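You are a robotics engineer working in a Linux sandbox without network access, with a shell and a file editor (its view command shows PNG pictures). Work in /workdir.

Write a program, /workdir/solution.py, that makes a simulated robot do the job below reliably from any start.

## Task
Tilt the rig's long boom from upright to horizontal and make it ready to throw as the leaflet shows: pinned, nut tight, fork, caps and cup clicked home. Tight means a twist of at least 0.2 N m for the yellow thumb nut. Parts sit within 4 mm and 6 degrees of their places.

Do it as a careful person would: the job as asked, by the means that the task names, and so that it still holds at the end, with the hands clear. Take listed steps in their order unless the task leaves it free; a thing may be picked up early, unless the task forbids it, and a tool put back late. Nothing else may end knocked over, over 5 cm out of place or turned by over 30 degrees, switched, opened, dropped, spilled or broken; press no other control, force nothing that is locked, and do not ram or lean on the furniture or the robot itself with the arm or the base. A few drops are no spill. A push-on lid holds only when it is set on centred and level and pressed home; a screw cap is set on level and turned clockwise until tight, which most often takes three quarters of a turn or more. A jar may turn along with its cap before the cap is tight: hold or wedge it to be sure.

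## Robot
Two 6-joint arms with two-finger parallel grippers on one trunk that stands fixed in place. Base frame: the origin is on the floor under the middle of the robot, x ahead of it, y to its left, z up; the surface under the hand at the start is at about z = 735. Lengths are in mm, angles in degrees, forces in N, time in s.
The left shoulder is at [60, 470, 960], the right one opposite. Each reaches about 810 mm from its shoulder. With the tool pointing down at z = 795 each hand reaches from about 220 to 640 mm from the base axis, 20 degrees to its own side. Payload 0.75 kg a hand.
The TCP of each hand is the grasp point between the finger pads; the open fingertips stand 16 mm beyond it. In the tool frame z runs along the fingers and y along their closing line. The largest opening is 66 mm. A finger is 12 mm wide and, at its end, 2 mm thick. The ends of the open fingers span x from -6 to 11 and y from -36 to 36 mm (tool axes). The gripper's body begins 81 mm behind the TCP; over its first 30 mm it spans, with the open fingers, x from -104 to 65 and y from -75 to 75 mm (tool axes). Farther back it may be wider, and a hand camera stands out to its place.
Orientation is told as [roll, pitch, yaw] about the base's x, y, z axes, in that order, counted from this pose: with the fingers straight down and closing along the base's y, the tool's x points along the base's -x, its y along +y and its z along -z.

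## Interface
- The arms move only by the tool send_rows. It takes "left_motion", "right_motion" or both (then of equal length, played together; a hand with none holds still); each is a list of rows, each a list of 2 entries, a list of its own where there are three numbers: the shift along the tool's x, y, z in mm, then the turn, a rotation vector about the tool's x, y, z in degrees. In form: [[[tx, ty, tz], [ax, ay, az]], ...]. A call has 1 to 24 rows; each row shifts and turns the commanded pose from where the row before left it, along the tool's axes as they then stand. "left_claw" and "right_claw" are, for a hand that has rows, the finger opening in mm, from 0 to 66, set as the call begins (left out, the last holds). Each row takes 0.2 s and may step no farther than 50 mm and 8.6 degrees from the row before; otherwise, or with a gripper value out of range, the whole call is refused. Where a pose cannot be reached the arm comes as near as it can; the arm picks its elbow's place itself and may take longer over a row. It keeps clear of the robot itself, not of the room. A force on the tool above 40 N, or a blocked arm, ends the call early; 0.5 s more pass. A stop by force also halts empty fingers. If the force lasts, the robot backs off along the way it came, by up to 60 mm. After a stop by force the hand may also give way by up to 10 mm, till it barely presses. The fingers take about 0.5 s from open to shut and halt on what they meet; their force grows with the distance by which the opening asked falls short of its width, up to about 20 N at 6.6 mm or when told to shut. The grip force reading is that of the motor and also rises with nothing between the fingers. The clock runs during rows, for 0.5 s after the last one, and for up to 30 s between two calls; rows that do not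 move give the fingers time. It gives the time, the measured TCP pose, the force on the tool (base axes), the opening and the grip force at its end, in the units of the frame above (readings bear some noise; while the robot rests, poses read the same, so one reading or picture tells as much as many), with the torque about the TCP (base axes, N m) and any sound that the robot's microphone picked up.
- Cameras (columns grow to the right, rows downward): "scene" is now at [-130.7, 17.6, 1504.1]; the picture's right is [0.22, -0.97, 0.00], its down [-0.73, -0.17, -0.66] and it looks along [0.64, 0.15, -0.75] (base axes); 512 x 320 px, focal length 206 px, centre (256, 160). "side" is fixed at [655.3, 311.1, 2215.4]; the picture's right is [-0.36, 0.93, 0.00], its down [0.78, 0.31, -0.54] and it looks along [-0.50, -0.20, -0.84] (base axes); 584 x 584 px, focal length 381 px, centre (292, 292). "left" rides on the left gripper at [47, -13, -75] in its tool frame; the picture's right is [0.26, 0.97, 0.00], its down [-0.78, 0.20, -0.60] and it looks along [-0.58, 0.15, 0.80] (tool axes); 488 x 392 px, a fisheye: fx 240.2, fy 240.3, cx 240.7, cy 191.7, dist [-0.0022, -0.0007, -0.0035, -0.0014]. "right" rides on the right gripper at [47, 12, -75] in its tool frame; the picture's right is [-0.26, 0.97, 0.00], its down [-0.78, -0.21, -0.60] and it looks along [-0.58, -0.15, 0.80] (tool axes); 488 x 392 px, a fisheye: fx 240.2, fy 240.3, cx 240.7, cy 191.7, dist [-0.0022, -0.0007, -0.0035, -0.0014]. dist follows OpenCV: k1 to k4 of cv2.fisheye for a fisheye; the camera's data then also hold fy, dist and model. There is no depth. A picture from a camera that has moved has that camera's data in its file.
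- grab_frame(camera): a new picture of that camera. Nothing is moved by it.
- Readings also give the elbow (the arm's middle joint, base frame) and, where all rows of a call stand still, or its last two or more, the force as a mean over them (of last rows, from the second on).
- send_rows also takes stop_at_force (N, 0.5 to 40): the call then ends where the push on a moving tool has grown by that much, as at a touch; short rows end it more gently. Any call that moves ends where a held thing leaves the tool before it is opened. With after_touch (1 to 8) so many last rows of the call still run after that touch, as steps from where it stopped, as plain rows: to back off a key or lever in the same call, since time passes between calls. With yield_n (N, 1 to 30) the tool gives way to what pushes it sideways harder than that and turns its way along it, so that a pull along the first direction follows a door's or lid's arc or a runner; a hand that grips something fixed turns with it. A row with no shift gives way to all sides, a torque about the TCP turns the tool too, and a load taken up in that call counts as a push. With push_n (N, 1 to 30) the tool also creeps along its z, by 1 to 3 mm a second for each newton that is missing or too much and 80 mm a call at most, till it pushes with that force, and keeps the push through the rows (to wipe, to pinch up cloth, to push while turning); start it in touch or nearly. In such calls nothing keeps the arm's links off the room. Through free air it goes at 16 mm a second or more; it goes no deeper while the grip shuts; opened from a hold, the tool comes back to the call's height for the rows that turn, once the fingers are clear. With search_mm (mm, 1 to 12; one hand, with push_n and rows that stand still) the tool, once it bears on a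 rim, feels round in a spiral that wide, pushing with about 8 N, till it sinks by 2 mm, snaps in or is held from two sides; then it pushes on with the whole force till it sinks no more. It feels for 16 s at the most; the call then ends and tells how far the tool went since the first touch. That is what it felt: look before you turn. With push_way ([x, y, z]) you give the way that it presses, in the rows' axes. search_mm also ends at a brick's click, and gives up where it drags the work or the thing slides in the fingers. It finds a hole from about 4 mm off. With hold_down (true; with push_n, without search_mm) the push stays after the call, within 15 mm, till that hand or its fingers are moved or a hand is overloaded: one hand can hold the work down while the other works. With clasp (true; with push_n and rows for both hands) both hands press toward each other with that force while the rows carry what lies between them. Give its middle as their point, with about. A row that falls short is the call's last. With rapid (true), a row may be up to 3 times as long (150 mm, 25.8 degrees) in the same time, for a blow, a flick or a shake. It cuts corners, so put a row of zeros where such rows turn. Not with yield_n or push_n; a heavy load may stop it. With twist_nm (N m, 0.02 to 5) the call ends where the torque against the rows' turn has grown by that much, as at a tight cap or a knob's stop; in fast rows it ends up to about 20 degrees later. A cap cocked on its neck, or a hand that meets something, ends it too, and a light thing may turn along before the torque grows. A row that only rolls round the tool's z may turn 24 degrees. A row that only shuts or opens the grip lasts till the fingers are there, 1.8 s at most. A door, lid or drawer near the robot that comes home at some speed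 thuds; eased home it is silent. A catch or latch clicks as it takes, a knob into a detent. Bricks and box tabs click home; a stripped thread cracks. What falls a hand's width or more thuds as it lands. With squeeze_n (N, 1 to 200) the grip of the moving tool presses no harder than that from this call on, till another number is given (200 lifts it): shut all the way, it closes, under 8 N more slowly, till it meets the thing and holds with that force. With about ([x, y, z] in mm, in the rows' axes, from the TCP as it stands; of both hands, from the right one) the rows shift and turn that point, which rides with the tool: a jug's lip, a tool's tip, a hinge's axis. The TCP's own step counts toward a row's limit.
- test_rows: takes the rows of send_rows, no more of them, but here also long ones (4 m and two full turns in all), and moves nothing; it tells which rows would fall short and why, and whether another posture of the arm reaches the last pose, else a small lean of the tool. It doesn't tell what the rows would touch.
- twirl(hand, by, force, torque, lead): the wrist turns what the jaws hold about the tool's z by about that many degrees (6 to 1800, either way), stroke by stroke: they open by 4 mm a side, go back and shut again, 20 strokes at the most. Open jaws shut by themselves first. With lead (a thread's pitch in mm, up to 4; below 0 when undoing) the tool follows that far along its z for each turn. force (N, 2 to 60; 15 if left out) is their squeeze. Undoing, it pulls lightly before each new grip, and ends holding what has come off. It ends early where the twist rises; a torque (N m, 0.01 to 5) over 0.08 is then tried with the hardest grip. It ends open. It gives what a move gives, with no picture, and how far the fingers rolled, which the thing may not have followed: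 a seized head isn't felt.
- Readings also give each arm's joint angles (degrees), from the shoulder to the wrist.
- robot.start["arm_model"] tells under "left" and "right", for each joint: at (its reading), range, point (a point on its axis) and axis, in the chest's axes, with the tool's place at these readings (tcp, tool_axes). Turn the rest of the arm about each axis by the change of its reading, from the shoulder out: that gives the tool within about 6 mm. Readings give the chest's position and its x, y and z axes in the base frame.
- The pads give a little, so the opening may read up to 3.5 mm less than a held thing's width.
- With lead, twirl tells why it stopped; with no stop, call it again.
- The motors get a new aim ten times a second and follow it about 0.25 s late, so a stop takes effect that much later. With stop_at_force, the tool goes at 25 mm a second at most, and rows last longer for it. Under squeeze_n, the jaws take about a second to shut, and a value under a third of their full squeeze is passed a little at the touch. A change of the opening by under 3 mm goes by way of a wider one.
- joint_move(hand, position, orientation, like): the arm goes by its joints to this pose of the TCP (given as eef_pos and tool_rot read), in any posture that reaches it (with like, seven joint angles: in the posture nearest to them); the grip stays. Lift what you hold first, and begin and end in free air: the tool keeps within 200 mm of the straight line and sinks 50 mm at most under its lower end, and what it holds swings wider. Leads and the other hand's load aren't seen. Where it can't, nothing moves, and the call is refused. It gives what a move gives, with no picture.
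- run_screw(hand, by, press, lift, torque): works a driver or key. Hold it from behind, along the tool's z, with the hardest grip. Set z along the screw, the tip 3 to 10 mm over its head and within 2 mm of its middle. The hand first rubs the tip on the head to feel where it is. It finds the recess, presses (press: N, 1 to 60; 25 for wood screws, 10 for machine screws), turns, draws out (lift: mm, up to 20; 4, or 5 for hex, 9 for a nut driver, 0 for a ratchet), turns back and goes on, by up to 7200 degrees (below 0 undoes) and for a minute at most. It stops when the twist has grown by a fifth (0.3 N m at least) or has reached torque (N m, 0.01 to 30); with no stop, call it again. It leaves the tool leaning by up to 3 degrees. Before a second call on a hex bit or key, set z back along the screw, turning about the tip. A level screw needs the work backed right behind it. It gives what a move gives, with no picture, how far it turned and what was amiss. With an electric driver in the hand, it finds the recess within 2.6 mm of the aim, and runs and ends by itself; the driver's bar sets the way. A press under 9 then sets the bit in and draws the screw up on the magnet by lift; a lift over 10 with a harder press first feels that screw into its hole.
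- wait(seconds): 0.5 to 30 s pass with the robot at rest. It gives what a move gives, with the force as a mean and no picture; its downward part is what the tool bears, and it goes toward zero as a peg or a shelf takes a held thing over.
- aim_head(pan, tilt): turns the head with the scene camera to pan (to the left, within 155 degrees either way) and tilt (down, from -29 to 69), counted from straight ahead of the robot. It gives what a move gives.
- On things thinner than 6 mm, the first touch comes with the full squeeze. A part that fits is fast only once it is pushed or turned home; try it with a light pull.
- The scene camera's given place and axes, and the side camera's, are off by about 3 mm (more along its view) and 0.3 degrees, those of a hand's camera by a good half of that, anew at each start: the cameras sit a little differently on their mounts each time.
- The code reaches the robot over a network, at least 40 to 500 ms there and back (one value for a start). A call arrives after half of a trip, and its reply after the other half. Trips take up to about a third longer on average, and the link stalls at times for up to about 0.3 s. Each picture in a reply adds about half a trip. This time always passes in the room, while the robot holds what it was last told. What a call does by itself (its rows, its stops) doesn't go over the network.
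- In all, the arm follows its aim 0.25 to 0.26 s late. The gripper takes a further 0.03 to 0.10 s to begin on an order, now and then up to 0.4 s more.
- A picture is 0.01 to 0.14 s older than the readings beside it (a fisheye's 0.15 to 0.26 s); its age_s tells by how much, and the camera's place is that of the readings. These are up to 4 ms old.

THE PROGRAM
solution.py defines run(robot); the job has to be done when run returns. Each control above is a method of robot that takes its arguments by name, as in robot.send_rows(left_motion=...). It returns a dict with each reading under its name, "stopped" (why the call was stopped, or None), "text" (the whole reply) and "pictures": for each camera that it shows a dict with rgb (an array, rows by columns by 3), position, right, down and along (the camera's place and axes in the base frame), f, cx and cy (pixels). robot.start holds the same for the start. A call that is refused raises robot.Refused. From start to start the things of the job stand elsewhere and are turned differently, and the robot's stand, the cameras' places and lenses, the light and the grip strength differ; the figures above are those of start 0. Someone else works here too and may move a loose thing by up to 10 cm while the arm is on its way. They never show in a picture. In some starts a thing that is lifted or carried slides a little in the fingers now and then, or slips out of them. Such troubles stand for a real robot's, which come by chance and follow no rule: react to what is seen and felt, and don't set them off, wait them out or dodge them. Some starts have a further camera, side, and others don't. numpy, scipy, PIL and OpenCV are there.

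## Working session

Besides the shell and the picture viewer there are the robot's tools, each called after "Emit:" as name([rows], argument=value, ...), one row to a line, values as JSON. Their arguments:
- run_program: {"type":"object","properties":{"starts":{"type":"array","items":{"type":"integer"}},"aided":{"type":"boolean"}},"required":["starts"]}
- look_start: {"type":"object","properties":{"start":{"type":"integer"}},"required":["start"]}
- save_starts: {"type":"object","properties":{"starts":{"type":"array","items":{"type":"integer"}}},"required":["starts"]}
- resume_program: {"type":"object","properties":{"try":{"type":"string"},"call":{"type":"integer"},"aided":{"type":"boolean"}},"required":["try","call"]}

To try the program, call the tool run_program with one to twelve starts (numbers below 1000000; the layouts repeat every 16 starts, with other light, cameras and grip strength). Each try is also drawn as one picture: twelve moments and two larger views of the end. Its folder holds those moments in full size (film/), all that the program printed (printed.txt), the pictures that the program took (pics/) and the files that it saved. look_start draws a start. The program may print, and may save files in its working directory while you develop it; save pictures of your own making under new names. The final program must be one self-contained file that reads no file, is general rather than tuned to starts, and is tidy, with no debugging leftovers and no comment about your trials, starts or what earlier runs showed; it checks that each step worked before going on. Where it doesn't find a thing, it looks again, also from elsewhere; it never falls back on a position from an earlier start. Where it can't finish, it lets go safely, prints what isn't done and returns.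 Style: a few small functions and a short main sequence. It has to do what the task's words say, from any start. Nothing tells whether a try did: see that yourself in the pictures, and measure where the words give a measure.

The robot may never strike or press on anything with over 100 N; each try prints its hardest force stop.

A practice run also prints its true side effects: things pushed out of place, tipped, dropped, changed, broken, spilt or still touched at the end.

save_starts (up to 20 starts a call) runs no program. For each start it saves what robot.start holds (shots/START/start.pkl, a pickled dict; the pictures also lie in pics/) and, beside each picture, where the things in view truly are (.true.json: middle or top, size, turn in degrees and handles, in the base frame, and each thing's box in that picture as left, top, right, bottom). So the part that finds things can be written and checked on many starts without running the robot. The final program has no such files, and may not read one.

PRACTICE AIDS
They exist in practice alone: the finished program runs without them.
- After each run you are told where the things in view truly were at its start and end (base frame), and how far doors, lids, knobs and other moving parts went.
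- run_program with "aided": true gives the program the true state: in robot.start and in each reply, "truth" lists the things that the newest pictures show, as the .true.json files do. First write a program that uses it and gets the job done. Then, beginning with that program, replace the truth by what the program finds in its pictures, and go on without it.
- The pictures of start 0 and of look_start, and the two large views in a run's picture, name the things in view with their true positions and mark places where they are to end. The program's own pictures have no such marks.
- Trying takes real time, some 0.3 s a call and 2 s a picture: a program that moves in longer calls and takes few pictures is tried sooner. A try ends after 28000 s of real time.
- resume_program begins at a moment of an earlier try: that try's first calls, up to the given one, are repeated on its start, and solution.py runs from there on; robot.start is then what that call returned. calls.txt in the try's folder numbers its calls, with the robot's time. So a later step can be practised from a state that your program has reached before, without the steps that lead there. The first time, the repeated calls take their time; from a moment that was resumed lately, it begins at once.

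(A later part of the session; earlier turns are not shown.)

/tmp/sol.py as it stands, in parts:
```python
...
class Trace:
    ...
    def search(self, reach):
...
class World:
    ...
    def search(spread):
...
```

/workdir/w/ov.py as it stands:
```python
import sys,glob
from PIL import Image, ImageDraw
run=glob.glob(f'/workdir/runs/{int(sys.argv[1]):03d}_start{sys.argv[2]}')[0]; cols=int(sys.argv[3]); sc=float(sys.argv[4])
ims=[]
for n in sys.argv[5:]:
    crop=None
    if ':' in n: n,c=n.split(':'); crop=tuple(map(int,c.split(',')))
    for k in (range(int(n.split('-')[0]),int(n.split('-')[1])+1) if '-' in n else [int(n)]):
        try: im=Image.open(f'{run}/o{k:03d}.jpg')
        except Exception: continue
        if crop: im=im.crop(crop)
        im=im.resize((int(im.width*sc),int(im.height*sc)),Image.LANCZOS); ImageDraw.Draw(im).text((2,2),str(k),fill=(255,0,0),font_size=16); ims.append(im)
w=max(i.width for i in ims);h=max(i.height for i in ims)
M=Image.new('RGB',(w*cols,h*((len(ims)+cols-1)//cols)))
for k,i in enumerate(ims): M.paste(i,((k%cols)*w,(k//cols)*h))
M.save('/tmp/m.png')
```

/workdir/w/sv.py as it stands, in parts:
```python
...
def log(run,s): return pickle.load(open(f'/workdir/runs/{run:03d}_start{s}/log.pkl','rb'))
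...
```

```bash
cd /workdir; sed -n '395,440p' runs/027_start23/trace.txt | grep -v '^ locate' | sed 's/  */ /g' | cut -c1-230; grep -c . runs/027_start23/calls.txt; grep -n "hardest\|force" runs/027_start23/printed.txt runs/027_start30/printed.txt | head
```

```text
 n [-0.2 0.1 -2.5] [ 0.2 -0.3 -4.6] 12 heard: snap
 glide -> True
 pressed [-0.2 0.4 -3.5] [5.2, -3.7, 12.0] o 14.1
> let_go
 relax [-0.1 0.2 0.9] [-9.8, 8.1, -2.2] o 14.1
 mv [-5.4 21.5 39.2] miss [ 3.2 -0.2 0.9] dq [ 0.11 0.3 -0.66 0.22 -0.06 -0.04] [ 1 -1 1 -1 1 1] F [12.4, -12.7, 0.3] o 25.9
< let_go None 8s
look left 40 4.2s [ -42. 47. 50. -18. 60. -137.] 
 refit extension [-0.1 0.9 0.2 1.3 0.1 -0. ] 1.14 0.69 62
== end True t 607 call 295 tilt -0.1
##### mount cap
pick cap right [ 9. 0. 16. -0. -150. -0.] [ 60. 48. 81. 39. 35. 103.]
> reach_for
 mv [-229. 490.5 104.7] miss [0.8 0.2 3. ] dq [-0.03 -0.15 -0.47 0.06 0.31 -0.04] [ 1 -1 1 1 1 1] F [7.1, 1.3, 2.2] o 25.9
 mv [ 15.8 532.7 -217.6] miss [-1.3 -2.1 -1.9] dq [-0.03 -0.14 0.76 0.61 -0.45 -0.32] [ 1 1 -1 1 -1 1] F [-3.9, -8.1, 3.0] o 34.8
look right 41 3.3s [ 58. 40. 87. 38. 38. 103.] cap* 0.84:1 dis* 0.73:1
 mv [ -7.6 10.5 -26.5] miss [-0.1 -1.6 -1.6] dq [-0.07 0.04 0.23 -0. -0.03 -0.42] [ 1 1 -1 1 -1 1] F [-2.2, -5.8, 2.3] o 34.8
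look right 42 6.7s [ 60. 44. 86. 39. 32. 108.] cap* 1.00:1 dis 0.73:1
 mv [ -1.7 4.9 -13.7] miss [0. 0.6 0.1] dq [-0.01 0.02 0.04 0.5 -0.17 0.01] [ 1 1 -1 -1 -1 1] F [-4.4, -7.8, 3.8] o 34.8
 glide 0 [-0.5 4.6 -6.8] rot [-0. 0.2 0.5]
 n [-0.2 1.9 -2.4] [-0.7 2.5 -4. ] 3
 n [-0.5 1.5 -2.4] [ 0.2 1.2 -1.6] 4
 n [ 0.2 0.9 -1.2] [-0.4 0.2 -0.7] 4
 n [-0.4 0.6 -1.4] [-0.7 -0.7 -0.6] 6
 glide -> True
< reach_for None 29s
> grip
 STOP right send_rows [ 61. 47. 84. 38. 30. 111.] [1.6, 2.1, -0.1] [-0.04, 0.01, 0.03] stopped in row 1 (right hand): the force on the tool passed its limit at 40 N (the readings are from after the stop); the commande
 TROUBLE the right arm stopped: stopped in row 1 (right hand): the force on the tool passed its limit at 40 N (the readings are from after the stop); the commanded pose is now the measured one
!!! Mishap: the right arm stopped: stopped in row 1 (right hand): the force on the tool passed its limit at 40 N (the readings are from after the stop); the commanded pose is now the measured one.
== end False t 634 call 309 tilt -0.1
##### mount cap
pick cap right [ 9. 0. 16. -0. -150. -0.] [59. 50. 78. 39. 41. 96.]
> reach_for
 mv [ 12.4 -25.1 42.5] miss [ -2.9 -4.8 -13.3] dq [ 0.11 0.95 0.77 -0.07 -0.65 -0.3 ] [-1 -1 -1 1 1 -1] F [-0.3, 1.5, -4.6] o 34.9
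look right 43 4.0s [56. 42. 82. 38. 44. 96.] cap* 0.74:2 dis* 0.73:1
 mv [ -9.3 9.7 -33.6] miss [-0.5 0.3 0.3] dq [ 0.07 0.01 -0.16 -0.27 0.2 0.42] [ 1 1 -1 1 -1 1] F [-4.3, -7.7, 2.9] o 34.9
look right 44 3.3s [58. 46. 82. 39. 40. 98.] cap* 1.00:2 dis* 0.73:1
 mv [ -3.8 6.4 -11.9] miss [ 0.1 -0.7 -0.9] dq [-0.06 0.14 -0.15 -0.19 0.28 -0.15] [ 1 1 -1 1 -1 1] F [-5.2, -7.1, 3.4] o 34.9
 glide 0 [-1.2 3.1 -7.9] rot [ 0.2 -0.2 -0.3]
 n [-0.4 0.7 -3. ] [-0.9 3. -3.5] 4
979
runs/027_start23/printed.txt:1:Mishap: the right arm stopped: stopped in row 1 (right hand): the force on the tool passed its limit at 40 N (the readings are from after the stop); the commanded pose is now the measured one.
```

```bash
cd /workdir/w; cat > /tmp/x.py <<'E'
from sv import *
L=log(27,23)
for i in range(304,312):
    n,k,r=L[i]
    if n=='grab_frame': print(i,n); continue
    print(i,n,{a:(b if not a.endswith('motion') else (len(b),b[0])) for a,b in k.items()})
    print('    ',r['t'],r['right_eef_pos'],r['right_tool_rot'],r['right_wrist_force'],r['right_opening'],r['right_joint angles'],r['stopped'])
print(L[309][2]['text'])
E
python - < /tmp/x.py; python ov.py 27 30 3 0.6 42-47
```

```text
304 send_rows {'right_motion': (5, [[1.2788, 1.2479, -0.3001], [-0.2525, 0.0138, -0.4775]])}
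     628.6 [279.7, 48.7, 758.1] [0.6, 29.8, -79.8] [-4.4, -7.8, 3.8] 34.8 [60.8, 45.4, 0.0, 85.6, 37.8, 30.1, 110.7] None
305 send_rows {'right_motion': (2, [[0.087, -0.0332, 3.6828], [0.0, -0.0, -0.0]])}
     629.8 [279.9, 50.8, 755.3] [0.7, 29.9, -79.8] [-4.5, -7.0, 3.2] 34.8 [60.9, 46.0, 0.0, 85.0, 37.8, 30.1, 110.8] None
306 send_rows {'right_motion': (2, [[0.1875, -0.3547, 2.8509], [0.0, -0.0, -0.0]])}
     631.0 [279.0, 52.1, 752.9] [0.7, 29.8, -79.7] [-3.6, -7.4, 3.5] 34.8 [61.1, 46.4, 0.0, 84.8, 37.8, 29.9, 110.9] None
307 send_rows {'right_motion': (2, [[0.1863, 0.1208, 1.6864], [0.0, 0.0, 0.0]])}
     632.2 [279.6, 53.1, 752.0] [0.7, 29.9, -79.8] [-3.8, -8.2, 3.9] 34.8 [61.1, 46.7, 0.0, 84.4, 37.8, 29.9, 111.0] None
308 send_rows {'right_motion': (2, [[-0.0414, -0.1981, 1.4417], [-0.0, 0.0, 0.0]])}
     633.4 [279.9, 54.0, 751.9] [0.8, 30.0, -79.7] [-3.3, -8.8, 5.9] 34.8 [61.1, 46.8, 0.0, 84.2, 37.8, 29.8, 111.0] None
309 send_rows {'right_motion': (5, [[0.0, 0.0, 0.0], [0.0, 0.0, 0.0]]), 'right_claw': 0.0}
     634.4 [278.6, 55.8, 752.0] [0.9, 30.1, -79.9] [1.6, 2.1, -0.1] 27.1 [61.3, 46.9, 0.0, 84.2, 37.9, 29.5, 111.2] stopped in row 1 (right hand): the force on the tool passed its limit at 40 N (the readings are from after the stop); the commanded pose is now the measured one
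310 send_rows {'right_motion': (6, [[25.1388, 7.9624, -22.1633], [-1.6319, 2.8403, -0.6517]]), 'right_claw': 35.0}
     638.2 [293.9, 35.1, 808.0] [1.3, 31.2, -64.9] [-0.3, 1.5, -4.6] 34.9 [56.3, 41.4, 0.0, 82.4, 38.2, 44.3, 96.4] None
311 joint_move {'hand': 'right', 'position': [293.90000000000003, 35.10000000000004, 808.0000000000001], 'orientation': [1.3000000000000145, 31.199999999999992, -64.89999999999998], 'like': [56.3, 41.4, 0.0, 82.4, 38.2, 44.3, 96.4]}
     639.2 [293.3, 34.6, 805.5] [1.1, 31.1, -64.9] [-0.8, -0.9, 1.8] 34.9 [56.3, 41.7, 0.0, 82.4, 38.2, 44.3, 96.3] None
t: 634.4
left_eef_pos: [266.9, 500.1, 1006.1]
left_tool_rot: [-0.1, 0.6, 0.1]
left_wrist_force: [-0.5, -0.3, -0.8]
left_mean force: [2.42, 0.2, -0.44]
left_wrist_torque: [0.04, -0.12, -0.01]
left_opening: 25.9
left_grasp_force: 0.1
left_joint angles: [-8.3, -27.4, 0.0, 126.6, 0.0, 81.4, -8.2]
left_elbow: [-23.3, 460.1, 1250.5]
right_eef_pos: [278.6, 55.8, 752.0]
right_tool_rot: [0.9, 30.1, -79.9]
right_wrist_force: [1.6, 2.1, -0.1]
right_mean force: [-4.85, -9.45, 6.52]
right_wrist_torque: [-0.04, 0.01, 0.03]
right_opening: 27.1
right_grasp_force: 0.1
right_joint angles: [61.3, 46.9, 0.0, 84.2, 37.9, 29.5, 111.2]
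right_elbow: [186.8, -245.1, 1119.7]
right joints allow a turn about the tool's z of: [60.0, -280.0]
chest position: [0.2, 0.0, 960.0]
chest axes: [[1.0, 0.0, 0.0], [0.0, 1.0, 0.0], [0.0, 0.0, 1.0]]
head pan, tilt: [0.1, 52.1]
stops so far: 1, the hardest at 40 N
stopped in row 1 (right hand): the force on the tool passed its limit at 40 N (the readings are from after the stop); the commanded pose is now the measured one
```

View /tmp/m.png

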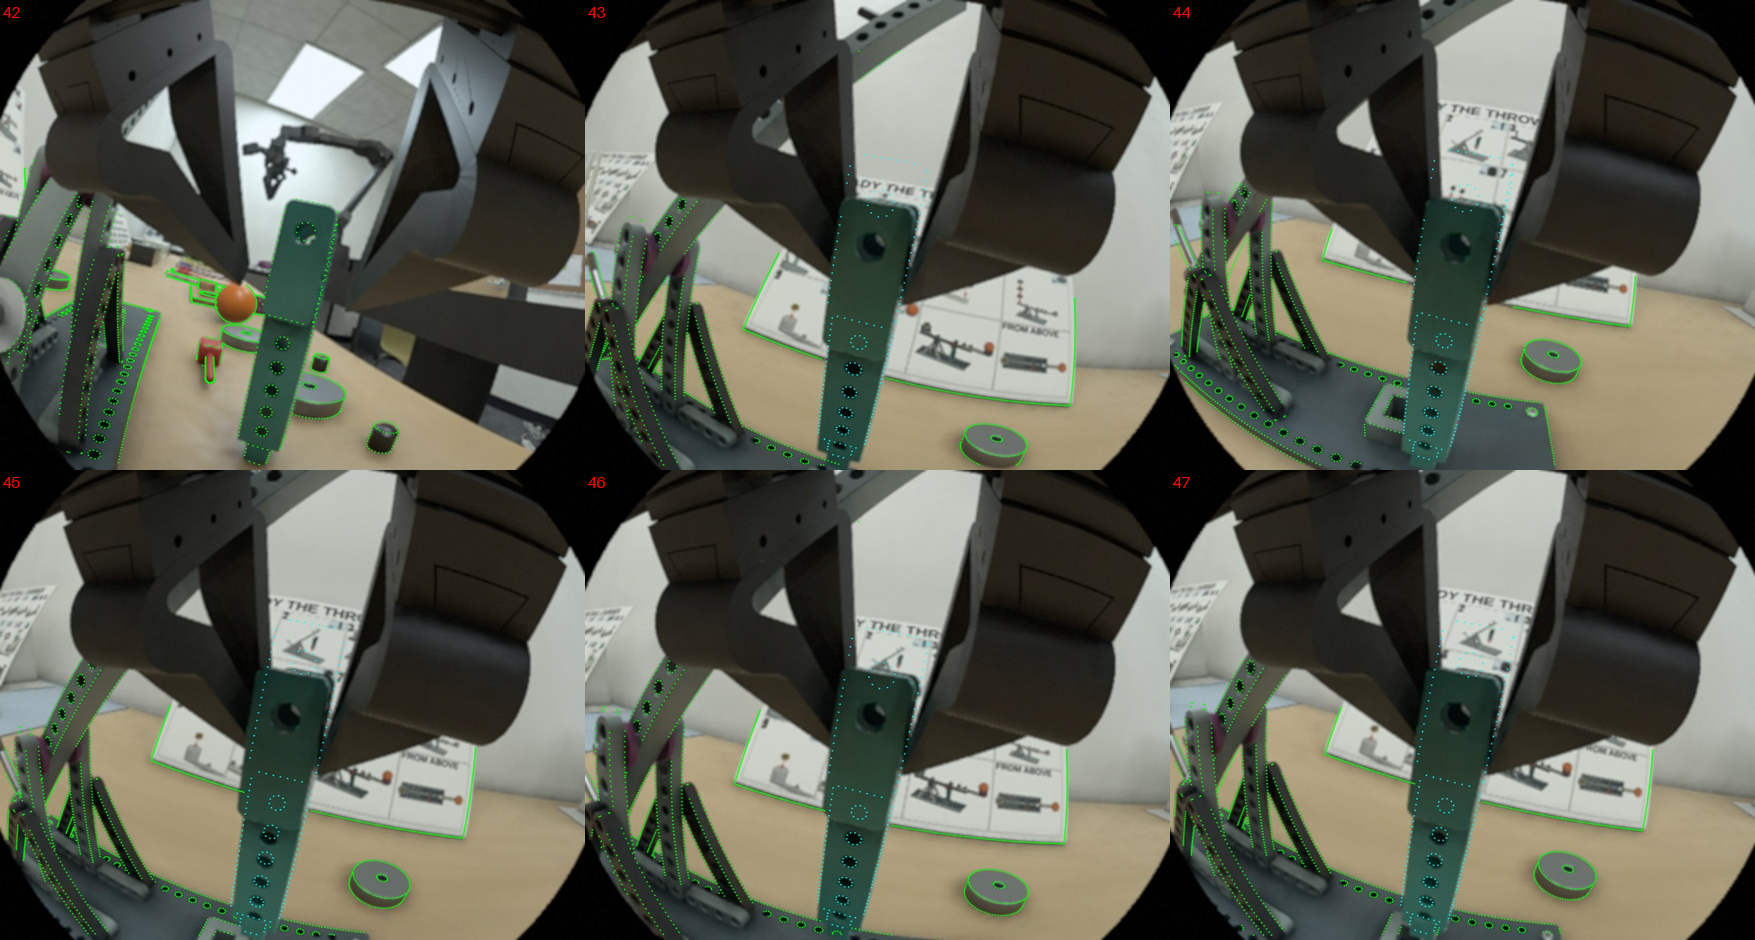

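```bash
cd /workdir/w/src; cat c_vision.py
```

```text
from b_models import *


# ---------------------------------------------------------------- pictures

class View:
    """A picture, its lens and the camera's pose in the base frame."""

    def __init__(self, picture):
        self.rgb = np.asarray(picture["rgb"], np.float32)
        self.smooth = cv2.GaussianBlur(self.rgb, (0, 0), 0.6)
        self.focal = np.array([picture["f"], picture.get("fy", picture["f"])], float)
        self.centre = np.array([picture["cx"], picture["cy"]], float) - 0.5
        self.dist = picture.get("dist")
        axes = Rotation.from_matrix(np.array([picture["right"], picture["down"], picture["along"]]).T)
        self.pose = pose(picture["position"], axes.as_matrix())
        self.fingers, self.tints = [], {}
        lit = cv2.morphologyEx((self.smooth.max(axis=2) > 5).astype(np.uint8), cv2.MORPH_CLOSE, np.ones((9, 9), np.uint8))
        self.usable = cv2.erode(lit, np.ones((9, 9), np.uint8), borderValue=0) > 0

    def bent(self, theta):
        return theta * (1 + sum(k * theta ** (2 * i + 2) for i, k in enumerate(self.dist)))

    def project(self, points):
        """Pixels of points given in the camera's frame."""
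        if self.dist is None:
            return points[..., :2] / np.maximum(points[..., 2:], 1e-3) * self.focal + self.centre
        r = np.maximum(np.hypot(points[..., 0], points[..., 1]), 1e-9)
        scale = self.bent(np.minimum(np.arctan2(r, points[..., 2]), 1.6)) / r
        return points[..., :2] * scale[..., None] * self.focal + self.centre

    def pixels(self, points):
        return self.project(carry(inv(self.pose), points))

    def rays(self, pixels):
        """Directions in the base frame."""
        flat = (np.asarray(pixels, float) - self.centre) / self.focal
        r = np.maximum(np.linalg.norm(flat, axis=-1, keepdims=True), 1e-9)
        theta = np.arctan(r) if self.dist is None else r
        for _ in range(0 if self.dist is None else 4):
            theta = theta + r - self.bent(np.minimum(theta, 1.4)) - np.maximum(theta - 1.4, 0)
        return np.concatenate([flat / r * np.sin(theta), np.cos(theta)], axis=-1) @ self.pose[:3, :3].T

    def on_level(self, pixels, height):
        rays = self.rays(pixels)
        return self.pose[:3, 3] + rays * (height - self.pose[2, 3]) / np.minimum(rays[..., 2:], -1e-3)

    def inside(self, pixels):
        col, row = np.round(pixels).astype(int).T
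        rows, cols = self.usable.shape
        return (col >= 0) & (col < cols) & (row >= 0) & (row < rows) & self.usable[np.clip(row, 0, rows - 1), np.clip(col, 0, cols - 1)]

    def open_to(self, points, blockers=()):
        """Which points, in the camera's frame, show in the picture; blockers are shapes with poses in that frame."""
        seen = self.inside(self.project(points)) & (points[:, 2] > 1)
        for shape, T, grow in list(blockers) + self.fingers:
            if seen.any():
                back = inv(T)
                seen[seen] = ~shape.hides(back[:3, 3], carry(back, points[seen]), grow)
        return seen

    def hues(self):
        """Each pixel's colour and lightness, balanced on the table's wood."""
        grid = np.mgrid[4:self.rgb.shape[1]:6, 4:self.rgb.shape[0]:6].reshape(2, -1).T
        ground, (red, green, blue) = self.on_level(grid, TABLE), self.smooth[grid[:, 1], grid[:, 0]].T
        wood = (ground[:, 0] > 220) & (ground[:, 0] < 750) & (np.abs(ground[:, 1] + 100) < 600) & (green > 45)
        wood &= (red > 1.2 * blue) & (red < 2.6 * blue) & (red > green) & (red < 1.5 * green)
        white = np.median(np.c_[red, green, blue][wood], axis=0) if wood.sum() > 20 else np.array([190, 155, 112])
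        level = np.log(self.smooth * (np.array([200, 165, 120]) / white).astype(np.float32) + 12)
        return level[..., ::2] - level[..., 1:2], level.mean(axis=2) - 5.136

    def tint(self, colour):
        """How much each pixel has this colour rather than the table's, from 0 to 1."""
        if colour not in self.tints:
            hue, light = self.hues
            way = np.subtract(colour, WOOD, dtype=np.float32)
            span = np.linalg.norm(way)
            off = hue - np.float32(WOOD)
            along, across = off @ way / span ** 2, off @ (way[::-1] * np.float32([1, -1])) / span
            if colour == BLACK:
                tint = np.clip((-0.5 - light) / 0.5, 0, 1) * np.exp(-(across / 0.18) ** 4)
            elif colour in (GREY, WHITE):
                tint = np.interp(along, (0.15, 0.75, 1.45, 1.85), (0, 1, 1, 0)) * np.exp(-(across / 0.09) ** 4)
                tint *= np.interp(light, (-1.6, -1.2, 0.22, 0.36) if colour == GREY else (-0.75, -0.1, 2, 3), (0, 1, 1, 0))
            else:
                tint = np.clip(1.4 * along - 0.1, 0, 1) * np.exp(-(across / (0.08 + 0.25 * span * np.maximum(along, 0))) ** 4)
            self.tints[colour] = tint.astype(np.float32)
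        return self.tints[colour]

    def odd(self):
        """How unlike the table's wood each pixel is, from 0 to 1."""
        hue, light = self.hues
        off = hue - np.float32(WOOD)
        return np.clip(np.maximum(np.linalg.norm(off, axis=2) / 0.12 - 0.6, -light / 0.2 - 3), 0, 1)

    def free(self):
        """The pixels that the hand leaves free."""
        free = self.usable.copy()
        for shape, T, _ in self.fingers:
            free &= ~self.outline(shape, self.pose @ T, 2)
        return free

    def outline(self, shape, T, grow=0):
        """The pixels that a shape at pose T in the base frame covers."""
        mask = np.zeros(self.usable.shape, np.uint8)
        for cloud in shape.clouds:
            points = carry(inv(self.pose) @ T, cloud)
            pixels = self.project(points[points[:, 2] > 0.1 * np.abs(points[:, :2]).max(axis=1)])
            if len(pixels) > 2:
                cv2.fillConvexPoly(mask, cv2.convexHull(np.round(pixels * 8).astype(np.int32)), 1, shift=3)
        return cv2.dilate(mask, np.ones((2 * grow + 1,) * 2, np.uint8)) > 0


def sample(image, pixels):
    pixels = np.asarray(pixels, np.float32)
    return cv2.remap(image, pixels[..., 0], pixels[..., 1], cv2.INTER_LINEAR, borderMode=cv2.BORDER_REPLICATE)


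class Trace:
    """The visible edges of a shape at pose T in the camera's frame, and the picture's edges near each of them."""

    def __init__(self, view, shape, T, blockers=(), reach=4.0):
        self.view, self.colour, eye = view, shape.colour, inv(T)[:3, 3]
        rows = shape.facing(eye)
        rows = rows[rows[:, 10] >= 0]
        rows = rows[~shape.hides(eye, rows[:, :3] + 0.5 * unit(eye - rows[:, :3]), 0.25, rows[:, 11].astype(int))]
        seen = view.open_to(carry(T, rows[:, :3]), blockers)
        rows, self.shown = rows[seen], seen.sum() / max(len(seen), 1)
        self.points, self.kind = rows[:, :3], rows[:, 10]
        self.pixels = view.project(carry(T, self.points))
        along = (view.project(carry(T, self.points + 0.1 * rows[:, 3:6])) - self.pixels) * 10
        out = view.project(carry(T, self.points + 0.1 * rows[:, 6:9])) - self.pixels
        self.normal = unit(np.c_[along[:, 1], -along[:, 0]])
        self.normal *= np.where(np.sum(self.normal * out, 1) < 0, -1, 1)[:, None]
        sharp = np.clip(2.4 * view.focal[0] / np.linalg.norm(self.points - eye, axis=1) - 0.7, 0.01, 1)
        self.weight = np.minimum(np.linalg.norm(along, axis=1) * rows[:, 9] / 4, 1) * np.choose(self.kind.astype(int), [0.3, 1, sharp])
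        if len(rows) and reach:
            self.search(reach)

    def profile(self, reach):
        """The strength of the picture's edges across each sample, every half pixel."""
        steps = np.arange(-reach - 1, reach + 1.01, 0.5)
        line = self.pixels[:, None] + self.normal[:, None] * steps[:, None]
        side = self.normal[:, None, ::-1] * [0.6, -0.6]
        colours = (sample(self.view.smooth, line + side) + sample(self.view.smooth, line - side)) / 2
        change = colours[:, 2:] - colours[:, :-2]
        size = np.where((self.kind == 2)[:, None], np.maximum(change.mean(axis=2), 0), np.sqrt(np.mean(change ** 2, axis=2)))
        return size / (colours.mean(axis=(1, 2))[:, None] + 25)

    def search(self, reach):
        size = self.profile(reach)
        left, mid, right = size[:, :-2], size[:, 1:-1], size[:, 2:]
        peak = np.where((mid > left) & (mid >= right), mid, 0)
        place = np.arange(-reach, reach + 0.01, 0.5) + 0.25 * np.clip((right - left) / np.maximum(2 * mid - left - right, 1e-6), -1, 1)
        if self.colour is not None:
            within = sample(self.view.tint(self.colour), self.pixels[:, None] + self.normal[:, None] * (place[..., None] - 2))
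            peak = peak * np.where((self.kind == 1)[:, None], np.clip(2 * within, 0.1, 1), 1)
        best = np.argsort(-peak, axis=1)[:, :3]
        self.places = np.take_along_axis(place, best, 1)
        peak = np.take_along_axis(peak, best, 1)
        self.strength = peak ** 2 / (peak ** 2 + 0.035 ** 2) * np.sqrt(peak / np.maximum(peak[:, :1], 1e-6))

    def misfit(self, T, width):
        """Each sample's distance from its edge in pixels, its weight, and its slope by a twist of the shape."""
        at = carry(T, self.points)
        pixels = self.view.project(at)
        off = np.sum((pixels - self.pixels) * self.normal, 1)[:, None] - self.places
        trust = self.strength / (1 + (off / width) ** 2) ** 2
        pick = np.arange(len(off)), trust.argmax(axis=1)
        push = np.stack([np.sum((self.view.project(at + 0.05 * axis) - pixels) * self.normal, 1) for axis in T[:3, :3].T], 1) * 20
        return off[pick], trust[pick] * self.weight, np.c_[push, np.cross(self.points, push) * RAD]

    def share(self, T):
        """The share of the visible edges that the picture bears out."""
        return self.misfit(T, 1.5)[1].sum() / self.weight.sum() if len(self.points) else 0.0


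PIXEL_NOISE = 0.7


def fit(terms, prior, start=None, reaches=(6, 3, 2)):
    """Fit parameters x to pictures. A term is (view, shape, x -> pose in the camera's frame, x -> blockers).

    prior holds the spread of each parameter about zero, or is an information matrix.
    Returns x, the information that the pictures gave, the share of edges borne out, and their amount.
    """
    prior = np.diag(1 / np.square(prior, dtype=float)) if np.ndim(prior) == 1 else prior
    x = np.zeros(len(prior)) if start is None else np.array(start, float)
    for reach in reaches:
        traces = [(Trace(view, shape, place(x), blockers(x), reach), place) for view, shape, place, blockers in terms]
        traces = [(trace, place) for trace, place in traces if len(trace.points)]
        chains = [slope(lambda v, back=inv(place(x)): small_twist(back @ place(v)), x) for _, place in traces]
        for width in np.geomspace(reach, max(reach / 3, 1.0), 4):
            told, pull = np.zeros_like(prior), -prior @ x
            for (trace, place), chain in zip(traces, chains):
                off, weight, rate = trace.misfit(place(x), width)
                rate = rate @ chain
                told += rate.T @ (rate * weight[:, None]) / PIXEL_NOISE ** 2
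                pull -= rate.T @ (off * weight) / PIXEL_NOISE ** 2
            x = x + np.linalg.solve(told + prior, pull)
    amount = sum(trace.weight.sum() for trace, _ in traces)
    return x, told, sum(trace.share(place(x)) * trace.weight.sum() for trace, place in traces) / max(amount, 1e-6), amount


def small_twist(T):
    return np.r_[T[:3, 3], np.array([T[2, 1] - T[1, 2], T[0, 2] - T[2, 0], T[1, 0] - T[0, 1]]) / (2 * RAD)]


def edge_maps(view, blur):
    """How strong the picture's edges are across each of eight directions."""
    dx, dy = (cv2.Sobel(view.smooth, cv2.CV_32F, *order) / 8 for order in ((1, 0), (0, 1)))
    level = cv2.GaussianBlur(view.smooth.mean(axis=2), (0, 0), 3) + 25
    maps = []
    for a in np.arange(8) * np.pi / 8:
        across, along = (np.mean((dx * np.cos(b) + dy * np.sin(b)) ** 2, axis=2) / level ** 2 for b in (a, a + np.pi / 2))
        size = np.maximum(across - along, 0) / (across + along + 0.04 ** 2) * view.usable
        size = cv2.GaussianBlur(size.astype(np.float32), (0, 0), blur)
        maps.append(size - 0.7 * cv2.GaussianBlur(size, (0, 0), 6))
    return np.array(maps)


def few(traces, places, count):
    """Some evenly spread edge samples, in the camera's frame, and which of the eight directions each faces."""
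    points = np.vstack([carry(T, trace.points) for trace, T in zip(traces, places)])
    normal, weight = np.vstack([t.normal for t in traces]), np.concatenate([t.weight for t in traces])
    keep = np.searchsorted(np.cumsum(weight), np.linspace(0, weight.sum(), count + 2)[1:-1])
    return points[keep].astype(np.float32), np.round(np.arctan2(normal[keep, 1], normal[keep, 0]) * 8 / np.pi).astype(int) % 8


def agreement(view, maps, points, way):
    """How well each set of points lies on the picture's edges."""
    pixels = view.project(points)
    col, row = (np.clip(np.round(pixels[..., k]), 0, maps.shape[2 - k] - 1).astype(int) for k in (0, 1))
    return maps[way, row, col].mean(axis=1)


def peaks(scores, places, count):
    """The best few of the scores whose places lie more than 1 apart."""
    scores, found = np.array(scores), []
    for _ in range(count):
        found.append(scores.argmax())
        scores[np.linalg.norm(places - places[found[-1]], axis=1) < 1] = -np.inf
    return found


def swings(view, traces, places, limit, count=4):
    """Turns of the camera, best first, that lay the traced shapes on the picture's edges."""
    maps, (points, way) = edge_maps(view, 1.2), few(traces, places, 400)
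    flat, roll = np.arange(-limit, limit + 0.01, 0.45), np.arange(-limit, limit + 0.01, 1.5)
    grid = np.array([v for v in itertools.product(flat, flat, roll) if np.linalg.norm(v) <= 1.1 * limit])
    turns = grid @ between(Z, points.mean(axis=0))[:3, :3].T
    scores = [agreement(view, maps, points @ Rotation.from_rotvec(some, degrees=True).as_matrix().astype(np.float32), way)
              for some in np.array_split(turns, 1 + len(turns) // 1000)]
    return turns[peaks(np.concatenate(scores), grid * [1, 1, 0.3], count)]


def on_table(T, x):
    """A pose after a slide and a turn on the table."""
    return moved(pose(T[:3, 3], turn(Z * x[2])[:3, :3] @ T[:3, :3]), (x[0], x[1], 0))


def sweep(view, shapes, spots, yaws, blockers=()):
    """The pose on the table at which these shapes, each at its own offset, best lie on the picture's edges."""
    maps, back, middle, scores = edge_maps(view, 1.3), inv(view.pose), spots.mean(axis=0), []
    offsets = ((spots - middle) @ view.pose[:3, :3]).astype(np.float32)
    for yaw in yaws:
        places = [back @ pose(middle) @ turn(Z * yaw) @ T for _, T in shapes]
        points, way = few([Trace(view, shape, T, reach=0) for (shape, _), T in zip(shapes, places)], places, 90)
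        scores.append(agreement(view, maps, points + offsets[:, None], way))
    grid, fits = np.array([(*spot[:2], yaw) for yaw in yaws for spot in spots]), []
    for k in peaks(np.concatenate(scores), grid / [25, 25, 12], 10):
        start = on_table(shift(z=TABLE), grid[k])
        terms = [(view, shape, lambda x, T=T: back @ on_table(start, x) @ T, lambda x: blockers) for shape, T in shapes]
        x, _, share, _ = fit(terms, (30, 30, 10), reaches=(4, 3, 2))
        fits.append((share, on_table(start, x)))
    return max(fits, key=lambda found: found[0])
```

```bash
cd /workdir/w/src; cat f_see.py; cat /tmp/e.py
```

```text
from e_world import *


# ---------------------------------------------------------------- finding things in pictures

def table_grid(step):
    x, y = np.mgrid[170:800:step, -750:750:step]
    return np.dstack([x, y, np.full(x.shape, TABLE)])


def find_fixtures(world, view):
    """Find the table's top, the rig, the leaflet and the wooden holder in a picture from the head."""
    grid = table_grid(5)
    wood = sample(view.odd(), view.pixels(grid)) < 0.5
    _, patches, sizes, _ = cv2.connectedComponentsWithStats(cv2.erode(wood.astype(np.uint8), np.ones((3, 3), np.uint8)))
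    if len(sizes) < 2 or sizes[1:, 4].max() < 4000:
        return False
    world.zone = ConvexHull(grid[patches == 1 + sizes[1:, 4].argmax()][:, :2]).equations
    spots = table_grid(10).reshape(-1, 3)
    spots = spots[world.in_zone(spots, 40) & (np.abs(spots[:, 1]) < 450) & (spots[:, 0] < 700)]
    share, rig = sweep(view, [(world.rig.shape, SAME), (world.boom.shape, shift(z=100) @ turn(X * -world.tilt))], spots, range(-90, 91, 6))
    if share < 0.6:
        return False
    world.rig.pose, heading = rig, untwist(rig)[5]
    world.set_boom(world.tilt)
    spots = table_grid(7).reshape(-1, 3)
    spots, local = spots[world.in_zone(spots)], carry(inv(rig), spots[world.in_zone(spots)])
    plain = copy.copy(view)
    plain.smooth = np.dstack([view.odd() * 150 + 50] * 3)
    for thing, picture, where, least in ((world.leaflet, plain, (local[:, 0] > 40) & (np.abs(local[:, 1]) < 400), 0.5),
                                         (world.holder, view, (local[:, 0] < 100) & (np.abs(local[:, 1] + 400) < 170), 0.45)):
        share, T = sweep(picture, [(thing.shape, SAME)], spots[where], heading + np.arange(-40, 41, 4))
        thing.pose = T if share > least else None
    return True


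def cover(view, image, body, places):
    """The mean of the image over a body's points, for each place: a point and a turn about the upright."""
    points = body @ np.swapaxes(spin(2, places[:, 3]), 1, 2) + places[:, None, :3]
    return sample(image, view.pixels(points)).mean(axis=1)


def guesses(world, view, part, seed):
    """Poses in which the part covers the seed, and as much of its colour as it can."""
    rng, found, pixel = np.random.default_rng(0), [], view.pixels(seed)
    image = cv2.GaussianBlur(np.where(view.free, view.tint(part.shape.colour), np.float32(0.5)), (0, 0), 0.8)
    grounds = {world.ground(seed + d) for d in (0, 20 * X, -20 * X, -50 * X, 20 * Y, -20 * Y)}
    for rest, ground in itertools.product(part.rests, grounds):
        body, spins = carry(rest, part.shape.inner), part.round and abs(rest[2, 2]) > 0.9
        yaws = np.zeros(1) if spins else np.arange(0, 360, min(20, 500 / part.shape.size))
        places = view.on_level(pixel, ground + body[:, 2:]) - body @ np.swapaxes(spin(2, yaws), 1, 2)
        places = np.c_[places.reshape(-1, 3), np.repeat(yaws, len(body))]
        for k in peaks(cover(view, image, body, places), places / [40, 40, 1, 60], 1 if spins else 3):
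            place = places[k]
            for spread in (4, 2, 1):
                tried = place + rng.normal(size=(60, 4)) * spread * [1, 1, 0, 0 if spins else 50 / part.shape.size]
                scores = cover(view, image, body, tried)
                place = tried[np.argsort(-scores)[:5]].mean(axis=0)
            T = pose(place[:3]) @ turn(Z * place[3]) @ rest
            if world.ground(carry(T, part.shape.middle)) == ground:
                found.append((scores.max(), T))
    best = max([score for score, _ in found], default=0)
    return [T for score, T in found if score > max(0.75 * best, 0.42)]


def sharpness(view, point):
    """Pixels to the millimetre."""
    return view.focal[0] / np.linalg.norm(point - view.pose[:3, 3])


def judge(view, shape, T, blockers):
    """How well the picture bears out a shape at this pose in colour and edges, how much of it shows, and the edges it explains."""
    local, scale, tint = inv(view.pose) @ T, sharpness(view, carry(T, shape.middle)), view.tint(shape.colour)
    trace, inner = Trace(view, shape, local, blockers, 2), carry(local, shape.inner)
    rim, inner = trace.weight * (trace.kind == 1), inner[view.open_to(inner, blockers)]
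    if rim.sum() < 1 or len(inner) < 5:
        return 0.0, 0.0, 0.0
    spill = rim @ sample(tint, [trace.pixels + trace.normal * np.clip(4 * scale, 2, 7)])[0] / rim.sum()
    colour = sample(tint, [view.project(inner)]).mean() - 0.8 * spill
    colour, share = np.clip(colour / 0.8, 0, 1), trace.share(local)
    return colour * share / 0.75, trace.shown, colour * (share - 0.3) * trace.weight.sum()


def refine(world, view, part, T):
    """The judgement of the pose near this one that best fits the picture's edges, and that pose."""
    middle, back = carry(T, part.shape.middle), inv(view.pose)
    blockers = world.blockers(view.pose, middle, part.shape.size, [part])
    reach = round(np.clip(4 * sharpness(view, middle), 2, 8))
    x = fit([(view, part.shape, lambda x: back @ on_table(T, x), lambda x: blockers)], (4, 4, 8), reaches=(reach, 2))[0]
    return (*judge(view, part.shape, on_table(T, x), blockers), on_table(T, x))


def best_merit(view, point):
    return np.interp(sharpness(view, point), (0, 0.3, 1.2), (0, 0.1, 1))


def sighting(world, view, part, starts):
    """The merit of the best fit from these poses, which is 0 if the picture bears out none, and its pose."""
    fits = [refine(world, view, part, T) for T in starts]
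    fits = [(explained * (1 if T[2, 2] > 0.9 else 0.87), quality, shown, T) for quality, shown, explained, T in fits if quality > 0.4 and shown > 0.35
            and world.gap(part.shape, moved(T, 2 * Z), [other for other in world.loose() if other is part or other.merit < CLEAR], 0) > -4]
    _, quality, shown, T = max(fits, key=lambda one: one[0], default=(0, 0, 0, SAME))
    return min(quality, 1) ** 2 * shown * best_merit(view, T[:3, 3]), T


def seeds(world, view, part):
    """Places on the table where a patch of a part's colour and breadth stands out, the clearest first."""
    grid, blur = table_grid(2) + 7 * Z, 0.17 * min(np.sort(part.shape.high - part.shape.low)[1], 40)
    top = sample(np.pad(view.tint(part.shape.colour) * view.free, 1), view.pixels(grid) + 1)
    patch = cv2.GaussianBlur(top, (0, 0), blur / 1.4) - 0.8 * cv2.GaussianBlur(top, (0, 0), blur * 2.5)
    tops = (patch > 0.15) & (patch == cv2.dilate(patch, np.ones((7, 7), np.uint8)))
    found, back = grid[tops][np.argsort(-patch[tops])], inv(view.pose)
    found = found[world.in_zone(found, -10) & (np.linalg.norm(found - world.rig.pose[:3, 3], axis=1) < world.range)]
    return found[view.open_to(carry(back, found + 3 * unit(view.pose[:3, 3] - found)),
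                              [(thing.shape, back @ thing.pose, 1) for thing in world.sure([part])])]


def track(world, view, part, afresh):
    """Whether a part shows where it was. Its pose is bettered, or forgotten if it is plainly gone."""
    middle = part.middle()
    shown = Trace(view, part.shape, inv(view.pose) @ part.pose, world.blockers(view.pose, middle, part.shape.size, [part]), 0).shown
    if shown < 0.35 or (best_merit(view, middle) * shown < 0.6 * part.merit and not afresh):
        return False
    merit, T = sighting(world, view, part, [part.pose])
    if afresh or merit == 0 or part.merit < 0.5 * best_merit(view, middle) * shown:
        merit, T = sighting(world, view, part, [part.pose] + guesses(world, view, part, middle))
    if merit > 0.7 * part.merit or (merit > CLEAR and (afresh or np.linalg.norm(T[:3, 3] - part.pose[:3, 3]) > 6)):
        part.pose, part.merit = T, merit
    elif merit == 0 and shown > 0.65 and sharpness(view, middle) > 0.6:
        part.lose()
    return merit > 0


def notice(world, view, parts, afresh=None):
    """Bring the places of these loose parts up to date, and look for those that are missing. Returns those that show."""
    shown = [part for part in parts if part.pose is not None and track(world, view, part, part is afresh)]
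    for part in sorted(parts, key=lambda part: (part.shape.colour in (BLACK, WHITE, GREY), -part.shape.size, part.merit)):
        if part in shown or part.merit >= CLEAR:
            continue
        tried = []
        for seed in seeds(world, view, part):
            if len(tried) < 4 and all(np.linalg.norm(seed - other) > 0.6 * part.shape.size for other in tried):
                tried.append(seed)
                merit, T = sighting(world, view, part, guesses(world, view, part, seed))
                if merit > part.merit and not world.taken(part, T):
                    part.pose, part.merit = T, merit
                    shown.append(part)
                if part.merit > 0.5 * best_merit(view, seed):
                    break
    return shown


def locate(world, arm):
    """Correct the arm's errors, and the boom's tilt, by what its camera shows of the rig."""
    view, guess = arm.view, arm.view.pose
    places = {world.rig: lambda x: world.rig.pose, world.boom: lambda x: world.boom_at(world.tilt + x[6])}

    def terms(camera):
        def term(thing):
            near = world.sure([thing, world.leaflet, world.stand])
            return view, thing.shape, lambda x: inv(camera(x)) @ places[thing](x), lambda x: [
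                (other.shape, inv(camera(x)) @ other.pose, 1.0) for other in near]
        return [term(thing) for thing in places]

    def search(spread):
        far = np.linalg.norm(world.rig.middle() - guess[:3, 3])
        limit = 2 * np.sqrt(np.trace(spread[3:, 3:]) + np.trace(spread[:3, :3]) / (far * RAD) ** 2)
        local = [inv(guess) @ thing.pose for thing in places]
        traces = [Trace(view, thing.shape, T, reach=0) for thing, T in zip(places, local)]
        if sum(trace.weight.sum() for trace in traces) < 40:
            return []
        turns = swings(view, traces, local, min(limit, 8), 4 if limit > 4 else 1) if limit > 2 else []
        return [(np.r_[0, 0, 0, swing, 0], (8, 5, 3, 2)) for swing in turns] + [(np.zeros(7), (6, 3, 2))]

    amount, (change,) = arm.learn(lambda error: arm.tool(error=error) @ arm.lens(error), terms, search, [0.3])
    world.set_boom(world.tilt + change)
    arm.sightings += amount > 150
    arm.aimed()
    return amount


def look(world, arm, parts=(), afresh=None):
    """Take a picture with the hand's camera and learn from it. Returns those of the loose parts that show."""
    view = arm.photo()
    locate(world, arm)
    return notice(world, view, parts, afresh)


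def outlook(world, arm, a, points):
    """How sharply the camera would show each point from this posture."""
    view = copy.copy(arm.view)
    view.pose = arm.tool(a) @ arm.lens()
    back, rays = inv(view.pose), view.pose[:3, 3] - points
    far = np.linalg.norm(rays, axis=1)
    seen = view.open_to(carry(back, points + 6 * unit(rays)), [(thing.shape, back @ thing.pose, 0) for thing in world.known() if thing.fixed])
    return seen * view.focal[0] / far * np.clip(rays[:, 2] / far / 0.6, 0.2, 1)


def vantage(world, arm, points, weights, distance):
    """A posture, well clear of everything, from which the camera shows the most of these points, and its worth."""
    rng, n = world.rng, 500
    targets = points[rng.choice(len(points), n, p=weights / weights.sum())]
    heading = np.arctan2(*(targets - arm.shoulder)[:, 1::-1].T) / RAD + rng.normal(size=n) * 35
    R = spin(2, heading) @ spin(1, -rng.uniform(-15, 45, n)) @ DOWN @ spin(2, rng.normal(size=n) * 35)
    sight = unit(np.c_[rng.uniform(-0.45, 0.45, n), rng.uniform(-0.65, -0.1, n), np.ones(n)]) * distance * rng.uniform(0.8, 1.6, (n, 1))
    T = np.tile(np.eye(4), (n, 1, 1))
    T[:, :3, :3], T[:, :3, 3] = R, targets - np.einsum("nij,nj->ni", R, carry(arm.lens(), sight))
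    postures = arm.angles(T)
    postures = postures[(strain(postures) < 2) & (T[:, 2, 3] > world.ceiling() + 50)][:130]
    marks = carry(world.rig.pose, world.rig.shape.points[::25])
    worths = []
    for a in postures:
        sharp = np.minimum(outlook(world, arm, a, np.vstack([points, marks])) * distance / arm.view.focal[0], 1)
        worth = sharp[:len(points)] ** 2 @ weights / weights.sum() * (0.6 + 0.4 * min(2 * sharp[len(points):].mean(), 1))
        worths.append(worth * np.exp(-0.1 * strain(a) - np.linalg.norm(a - arm.a) / 700))
    for k in np.argsort(worths)[::-1]:
        if world.room(arm, postures[k], 66, enough=40) >= 35:
            return postures[k], worths[k]
    return None, 0.0


def go(world, arm, goal, claw=None):
    """Take the arm through free air to a posture, after the other arm has made way."""
    for other in world.arms:
        if other is not arm and other.body.pose is None:
            park(world, other)
    travel(world, arm, goal, claw)


def travel(world, arm, goal, claw=None):
    path = route(world, arm, goal, max(arm.opening, claw or 0))
    arm.move(path, 25 if arm.held else 36, claw=claw)
    if arm.adrift:
        arm.anchor()


def park(world, arm):
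    if np.abs(arm.a - arm.home).max() > 6:
        travel(world, arm, arm.home)


def inspect(world, points, arms):
    """Look at these points from the best place that one of these arms reaches. Returns that arm."""
    goal, worth, arm = max([(*vantage(world, arm, points, np.ones(len(points)), 230), arm) for arm in arms], key=lambda one: one[1])
    if worth > 0:
        go(world, arm, goal, 66)
    look(world, arm, world.loose())
    return arm


def survey(world, parts, near=None, merit=CLEAR, looks=12):
    """Look round the table, first near this place, till these parts have shown clearly."""
    if all(part.merit >= merit for part in parts):
        return
    points = table_grid(30).reshape(-1, 3) + 12 * Z
    points = points[world.in_zone(points, 5) & (np.linalg.norm(points - world.rig.pose[:3, 3], axis=1) < world.range)]
    points = points[[world.gap(SPECK, pose(point), world.loose(), 0) >= 0 for point in points]]
    unseen = np.exp(-np.linalg.norm(points - (world.rig.middle() if near is None else near), axis=1) / (400 if near is None else 100))
    for _ in range(looks):
        missing = [part for part in parts if part.merit < merit]
        if not missing:
            return
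        hints = np.array([part.middle() for part in missing if part.pose is not None]).reshape(-1, 3)
        weights = np.r_[unseen / unseen.sum() * (len(missing) - len(hints) + 0.1), np.ones(len(hints))]
        choices = [(*vantage(world, arm, np.vstack([points, hints]), weights, 230), arm) for arm in world.arms if not arm.held]
        goal, worth, arm = max(choices, key=lambda one: one[1] * (1 if np.abs(one[2].a - one[2].home).max() < 6 else 1.3))
        if worth > 0:
            go(world, arm, goal, 66)
            look(world, arm, world.loose())
            unseen *= 1 - 0.9 * np.minimum(outlook(world, arm, arm.a, points) / 0.8, 1) ** 2


def begin(robot):
    """Clear the head's view, find the rig and the parts, and let each arm learn its errors."""
    world = World([Arm(robot, side) for side in ("left", "right")])
    for arm in world.arms:
        arm.learn_mount()
        arm.anchor()
        T = arm.tool()
        arm.follow([arm.angles(pose((240, T[1, 3] - 60 * arm.sign, max(T[2, 3], 1010)), T[:3, :3])), arm.home])
    for pan, tilt in ((0, 52), (12, 46), (-12, 58)):
        robot.aim_head(pan=pan, tilt=tilt)
        view = View(robot.grab_frame(camera="scene")["pictures"]["scene"])
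        if find_fixtures(world, view):
            break
    else:
        raise Trouble("the rig is not to be seen")
    notice(world, view, world.parts)
    for arm, _ in itertools.product(world.arms, range(5)):
        if arm.sightings < 2:
            inspect(world, carry(world.rig.pose, world.rig.shape.points[::12]), [arm])
    survey(world, world.parts)
    return world
import re
def sub(f,a,b,n=1):
    p=f'/workdir/w/src/{f}.py'; s=open(p).read(); assert s.count(a)>=1,(f,a); assert n==0 or s.count(a)==n,(f,a,s.count(a)); open(p,'w').write(s.replace(a,b))
def redef(f,name,text,indent=''):
    p=f'/workdir/w/src/{f}.py'; s=open(p).read()
    m=re.search(rf'^{indent}def {name}\(.*?(?=^{indent}(?:def |@|class |# ---)|^\S|\Z)' if indent else rf'^def {name}\(.*?(?=^(?:def |@|class |# ---|[A-Z_]+ = )|\Z)',s,re.S|re.M); assert m,(f,name)
    open(p,'w').write(s[:m.start()]+(text.strip('\n')+('\n\n' if indent else '\n\n\n') if text else '')+s[m.end():])
```

```bash
cd /workdir/w; grep -h ' feel ' ../runs/02[2-7]_start*/trace.txt | wc -l; grep ' feel ' ../runs/02[2-7]_start*/trace.txt | python3 -c "
import sys,re
for l in sys.stdin:
    m=re.search(r'runs/(\d+)_start(\d+).*feel (\d+) \[(.*)\] (.*)',l); x=[float(v) for v in m[4].split()]
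    if max(abs(x[0]),abs(x[2]))>2.5 or abs(x[4])>4 or 'SLID' in l: print(m[1],m[2],m[3],x,m[5])
" | head -70
```

```text
541
022 0 32 [-3.7, 0.6, 6.0, -0.5, -2.1, 0.2] 4/372 10/400 SLID
022 0 56 [0.7, -0.5, 3.9, 1.3, 4.2, 1.4] 16/-595 16/-720 
022 1 36 [-0.7, 0.2, -0.1, -1.8, -5.9, -0.8] 30/4216 33/4216 
022 4 44 [-1.7, 0.2, 1.7, -0.4, -4.2, -0.1] 11/1219 15/1241 
023 0 29 [-3.3, 0.6, 5.9, -0.6, -6.5, 0.1] 4/361 8/383 SLID
023 0 45 [0.3, -0.1, -2.9, -0.1, -0.3, -0.0] 34/5827 30/5922 
023 12 47 [-2.2, 0.6, 2.6, -0.0, -1.5, -0.2] 13/1455 15/1484 
023 12 48 [-2.1, 0.7, 2.7, -0.5, -1.2, -0.2] 14/1484 16/1516 
024 11 14 [2.9, -0.2, 1.9, 1.6, -2.6, 3.0] 16/2972 30/2993 SLID
024 11 90 [-0.3, -0.3, 3.8, -0.7, -3.1, -0.2] 2/1116 5/1120 
024 14 60 [1.3, -0.0, 0.6, 0.3, 11.9, 0.4] 67/4998 71/5000 
024 14 61 [1.5, -0.0, 0.5, 0.1, 12.2, 0.3] 71/4934 74/4935 
024 15 41 [0.6, 0.4, 3.3, 0.4, 15.1, 1.5] 0/649 11/817 SLID
024 15 52 [0.6, 0.4, 2.7, 0.1, -0.1, -1.5] 62/2902 63/2905 
024 5 38 [-1.6, 0.3, 3.4, 0.1, 12.1, -0.0] 2/345 7/376 SLID
024 5 51 [0.9, 0.0, 0.1, 0.0, 6.7, 0.1] 70/4903 72/4906 
024 5 52 [1.0, -0.1, 0.1, 0.5, 7.2, -0.1] 71/4575 73/4575 
024 5 53 [0.8, -0.1, 0.2, 0.5, 6.1, 0.2] 66/3689 70/3697 
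024 5 54 [1.1, -0.1, 0.1, 0.6, 7.2, -0.2] 69/4547 71/4547 
024 5 55 [1.0, -0.0, 0.1, 0.1, 7.0, -0.1] 69/4176 72/4174 
024 5 56 [1.0, -0.0, 0.1, 0.2, 7.3, -0.4] 68/4622 71/4623 
025 16 41 [-2.4, 0.2, 2.7, 0.2, 0.6, -0.0] 6/445 10/466 
027 21 84 [-0.3, 0.2, 2.2, 0.4, 4.5, 0.4] 12/1179 17/1175 
027 23 68 [-1.5, -0.0, 4.5, 0.0, 1.3, 0.0] 38/5249 38/5238 
027 23 69 [-1.6, 0.0, 4.7, 0.1, 0.8, -0.0] 37/5224 37/5221 
027 30 43 [3.7, 0.4, -3.2, -2.3, -15.8, -1.2] 26/3164 29/3111 
027 30 44 [3.6, 0.0, -4.5, -1.1, -15.2, -0.8] 16/3639 27/3616 
027 30 45 [1.0, 0.8, -0.8, -3.5, -8.3, -2.2] -3/3652 22/3580 
027 30 46 [3.4, 0.3, -2.0, -2.1, -15.2, -0.7] 7/3473 27/3467 SLID
027 30 47 [1.8, 0.3, -1.4, -1.8, -10.1, -0.8] -2/3603 21/3542 
027 30 48 [2.6, 0.6, 0.9, -2.7, -11.3, -0.9] 16/3668 23/3622 
```

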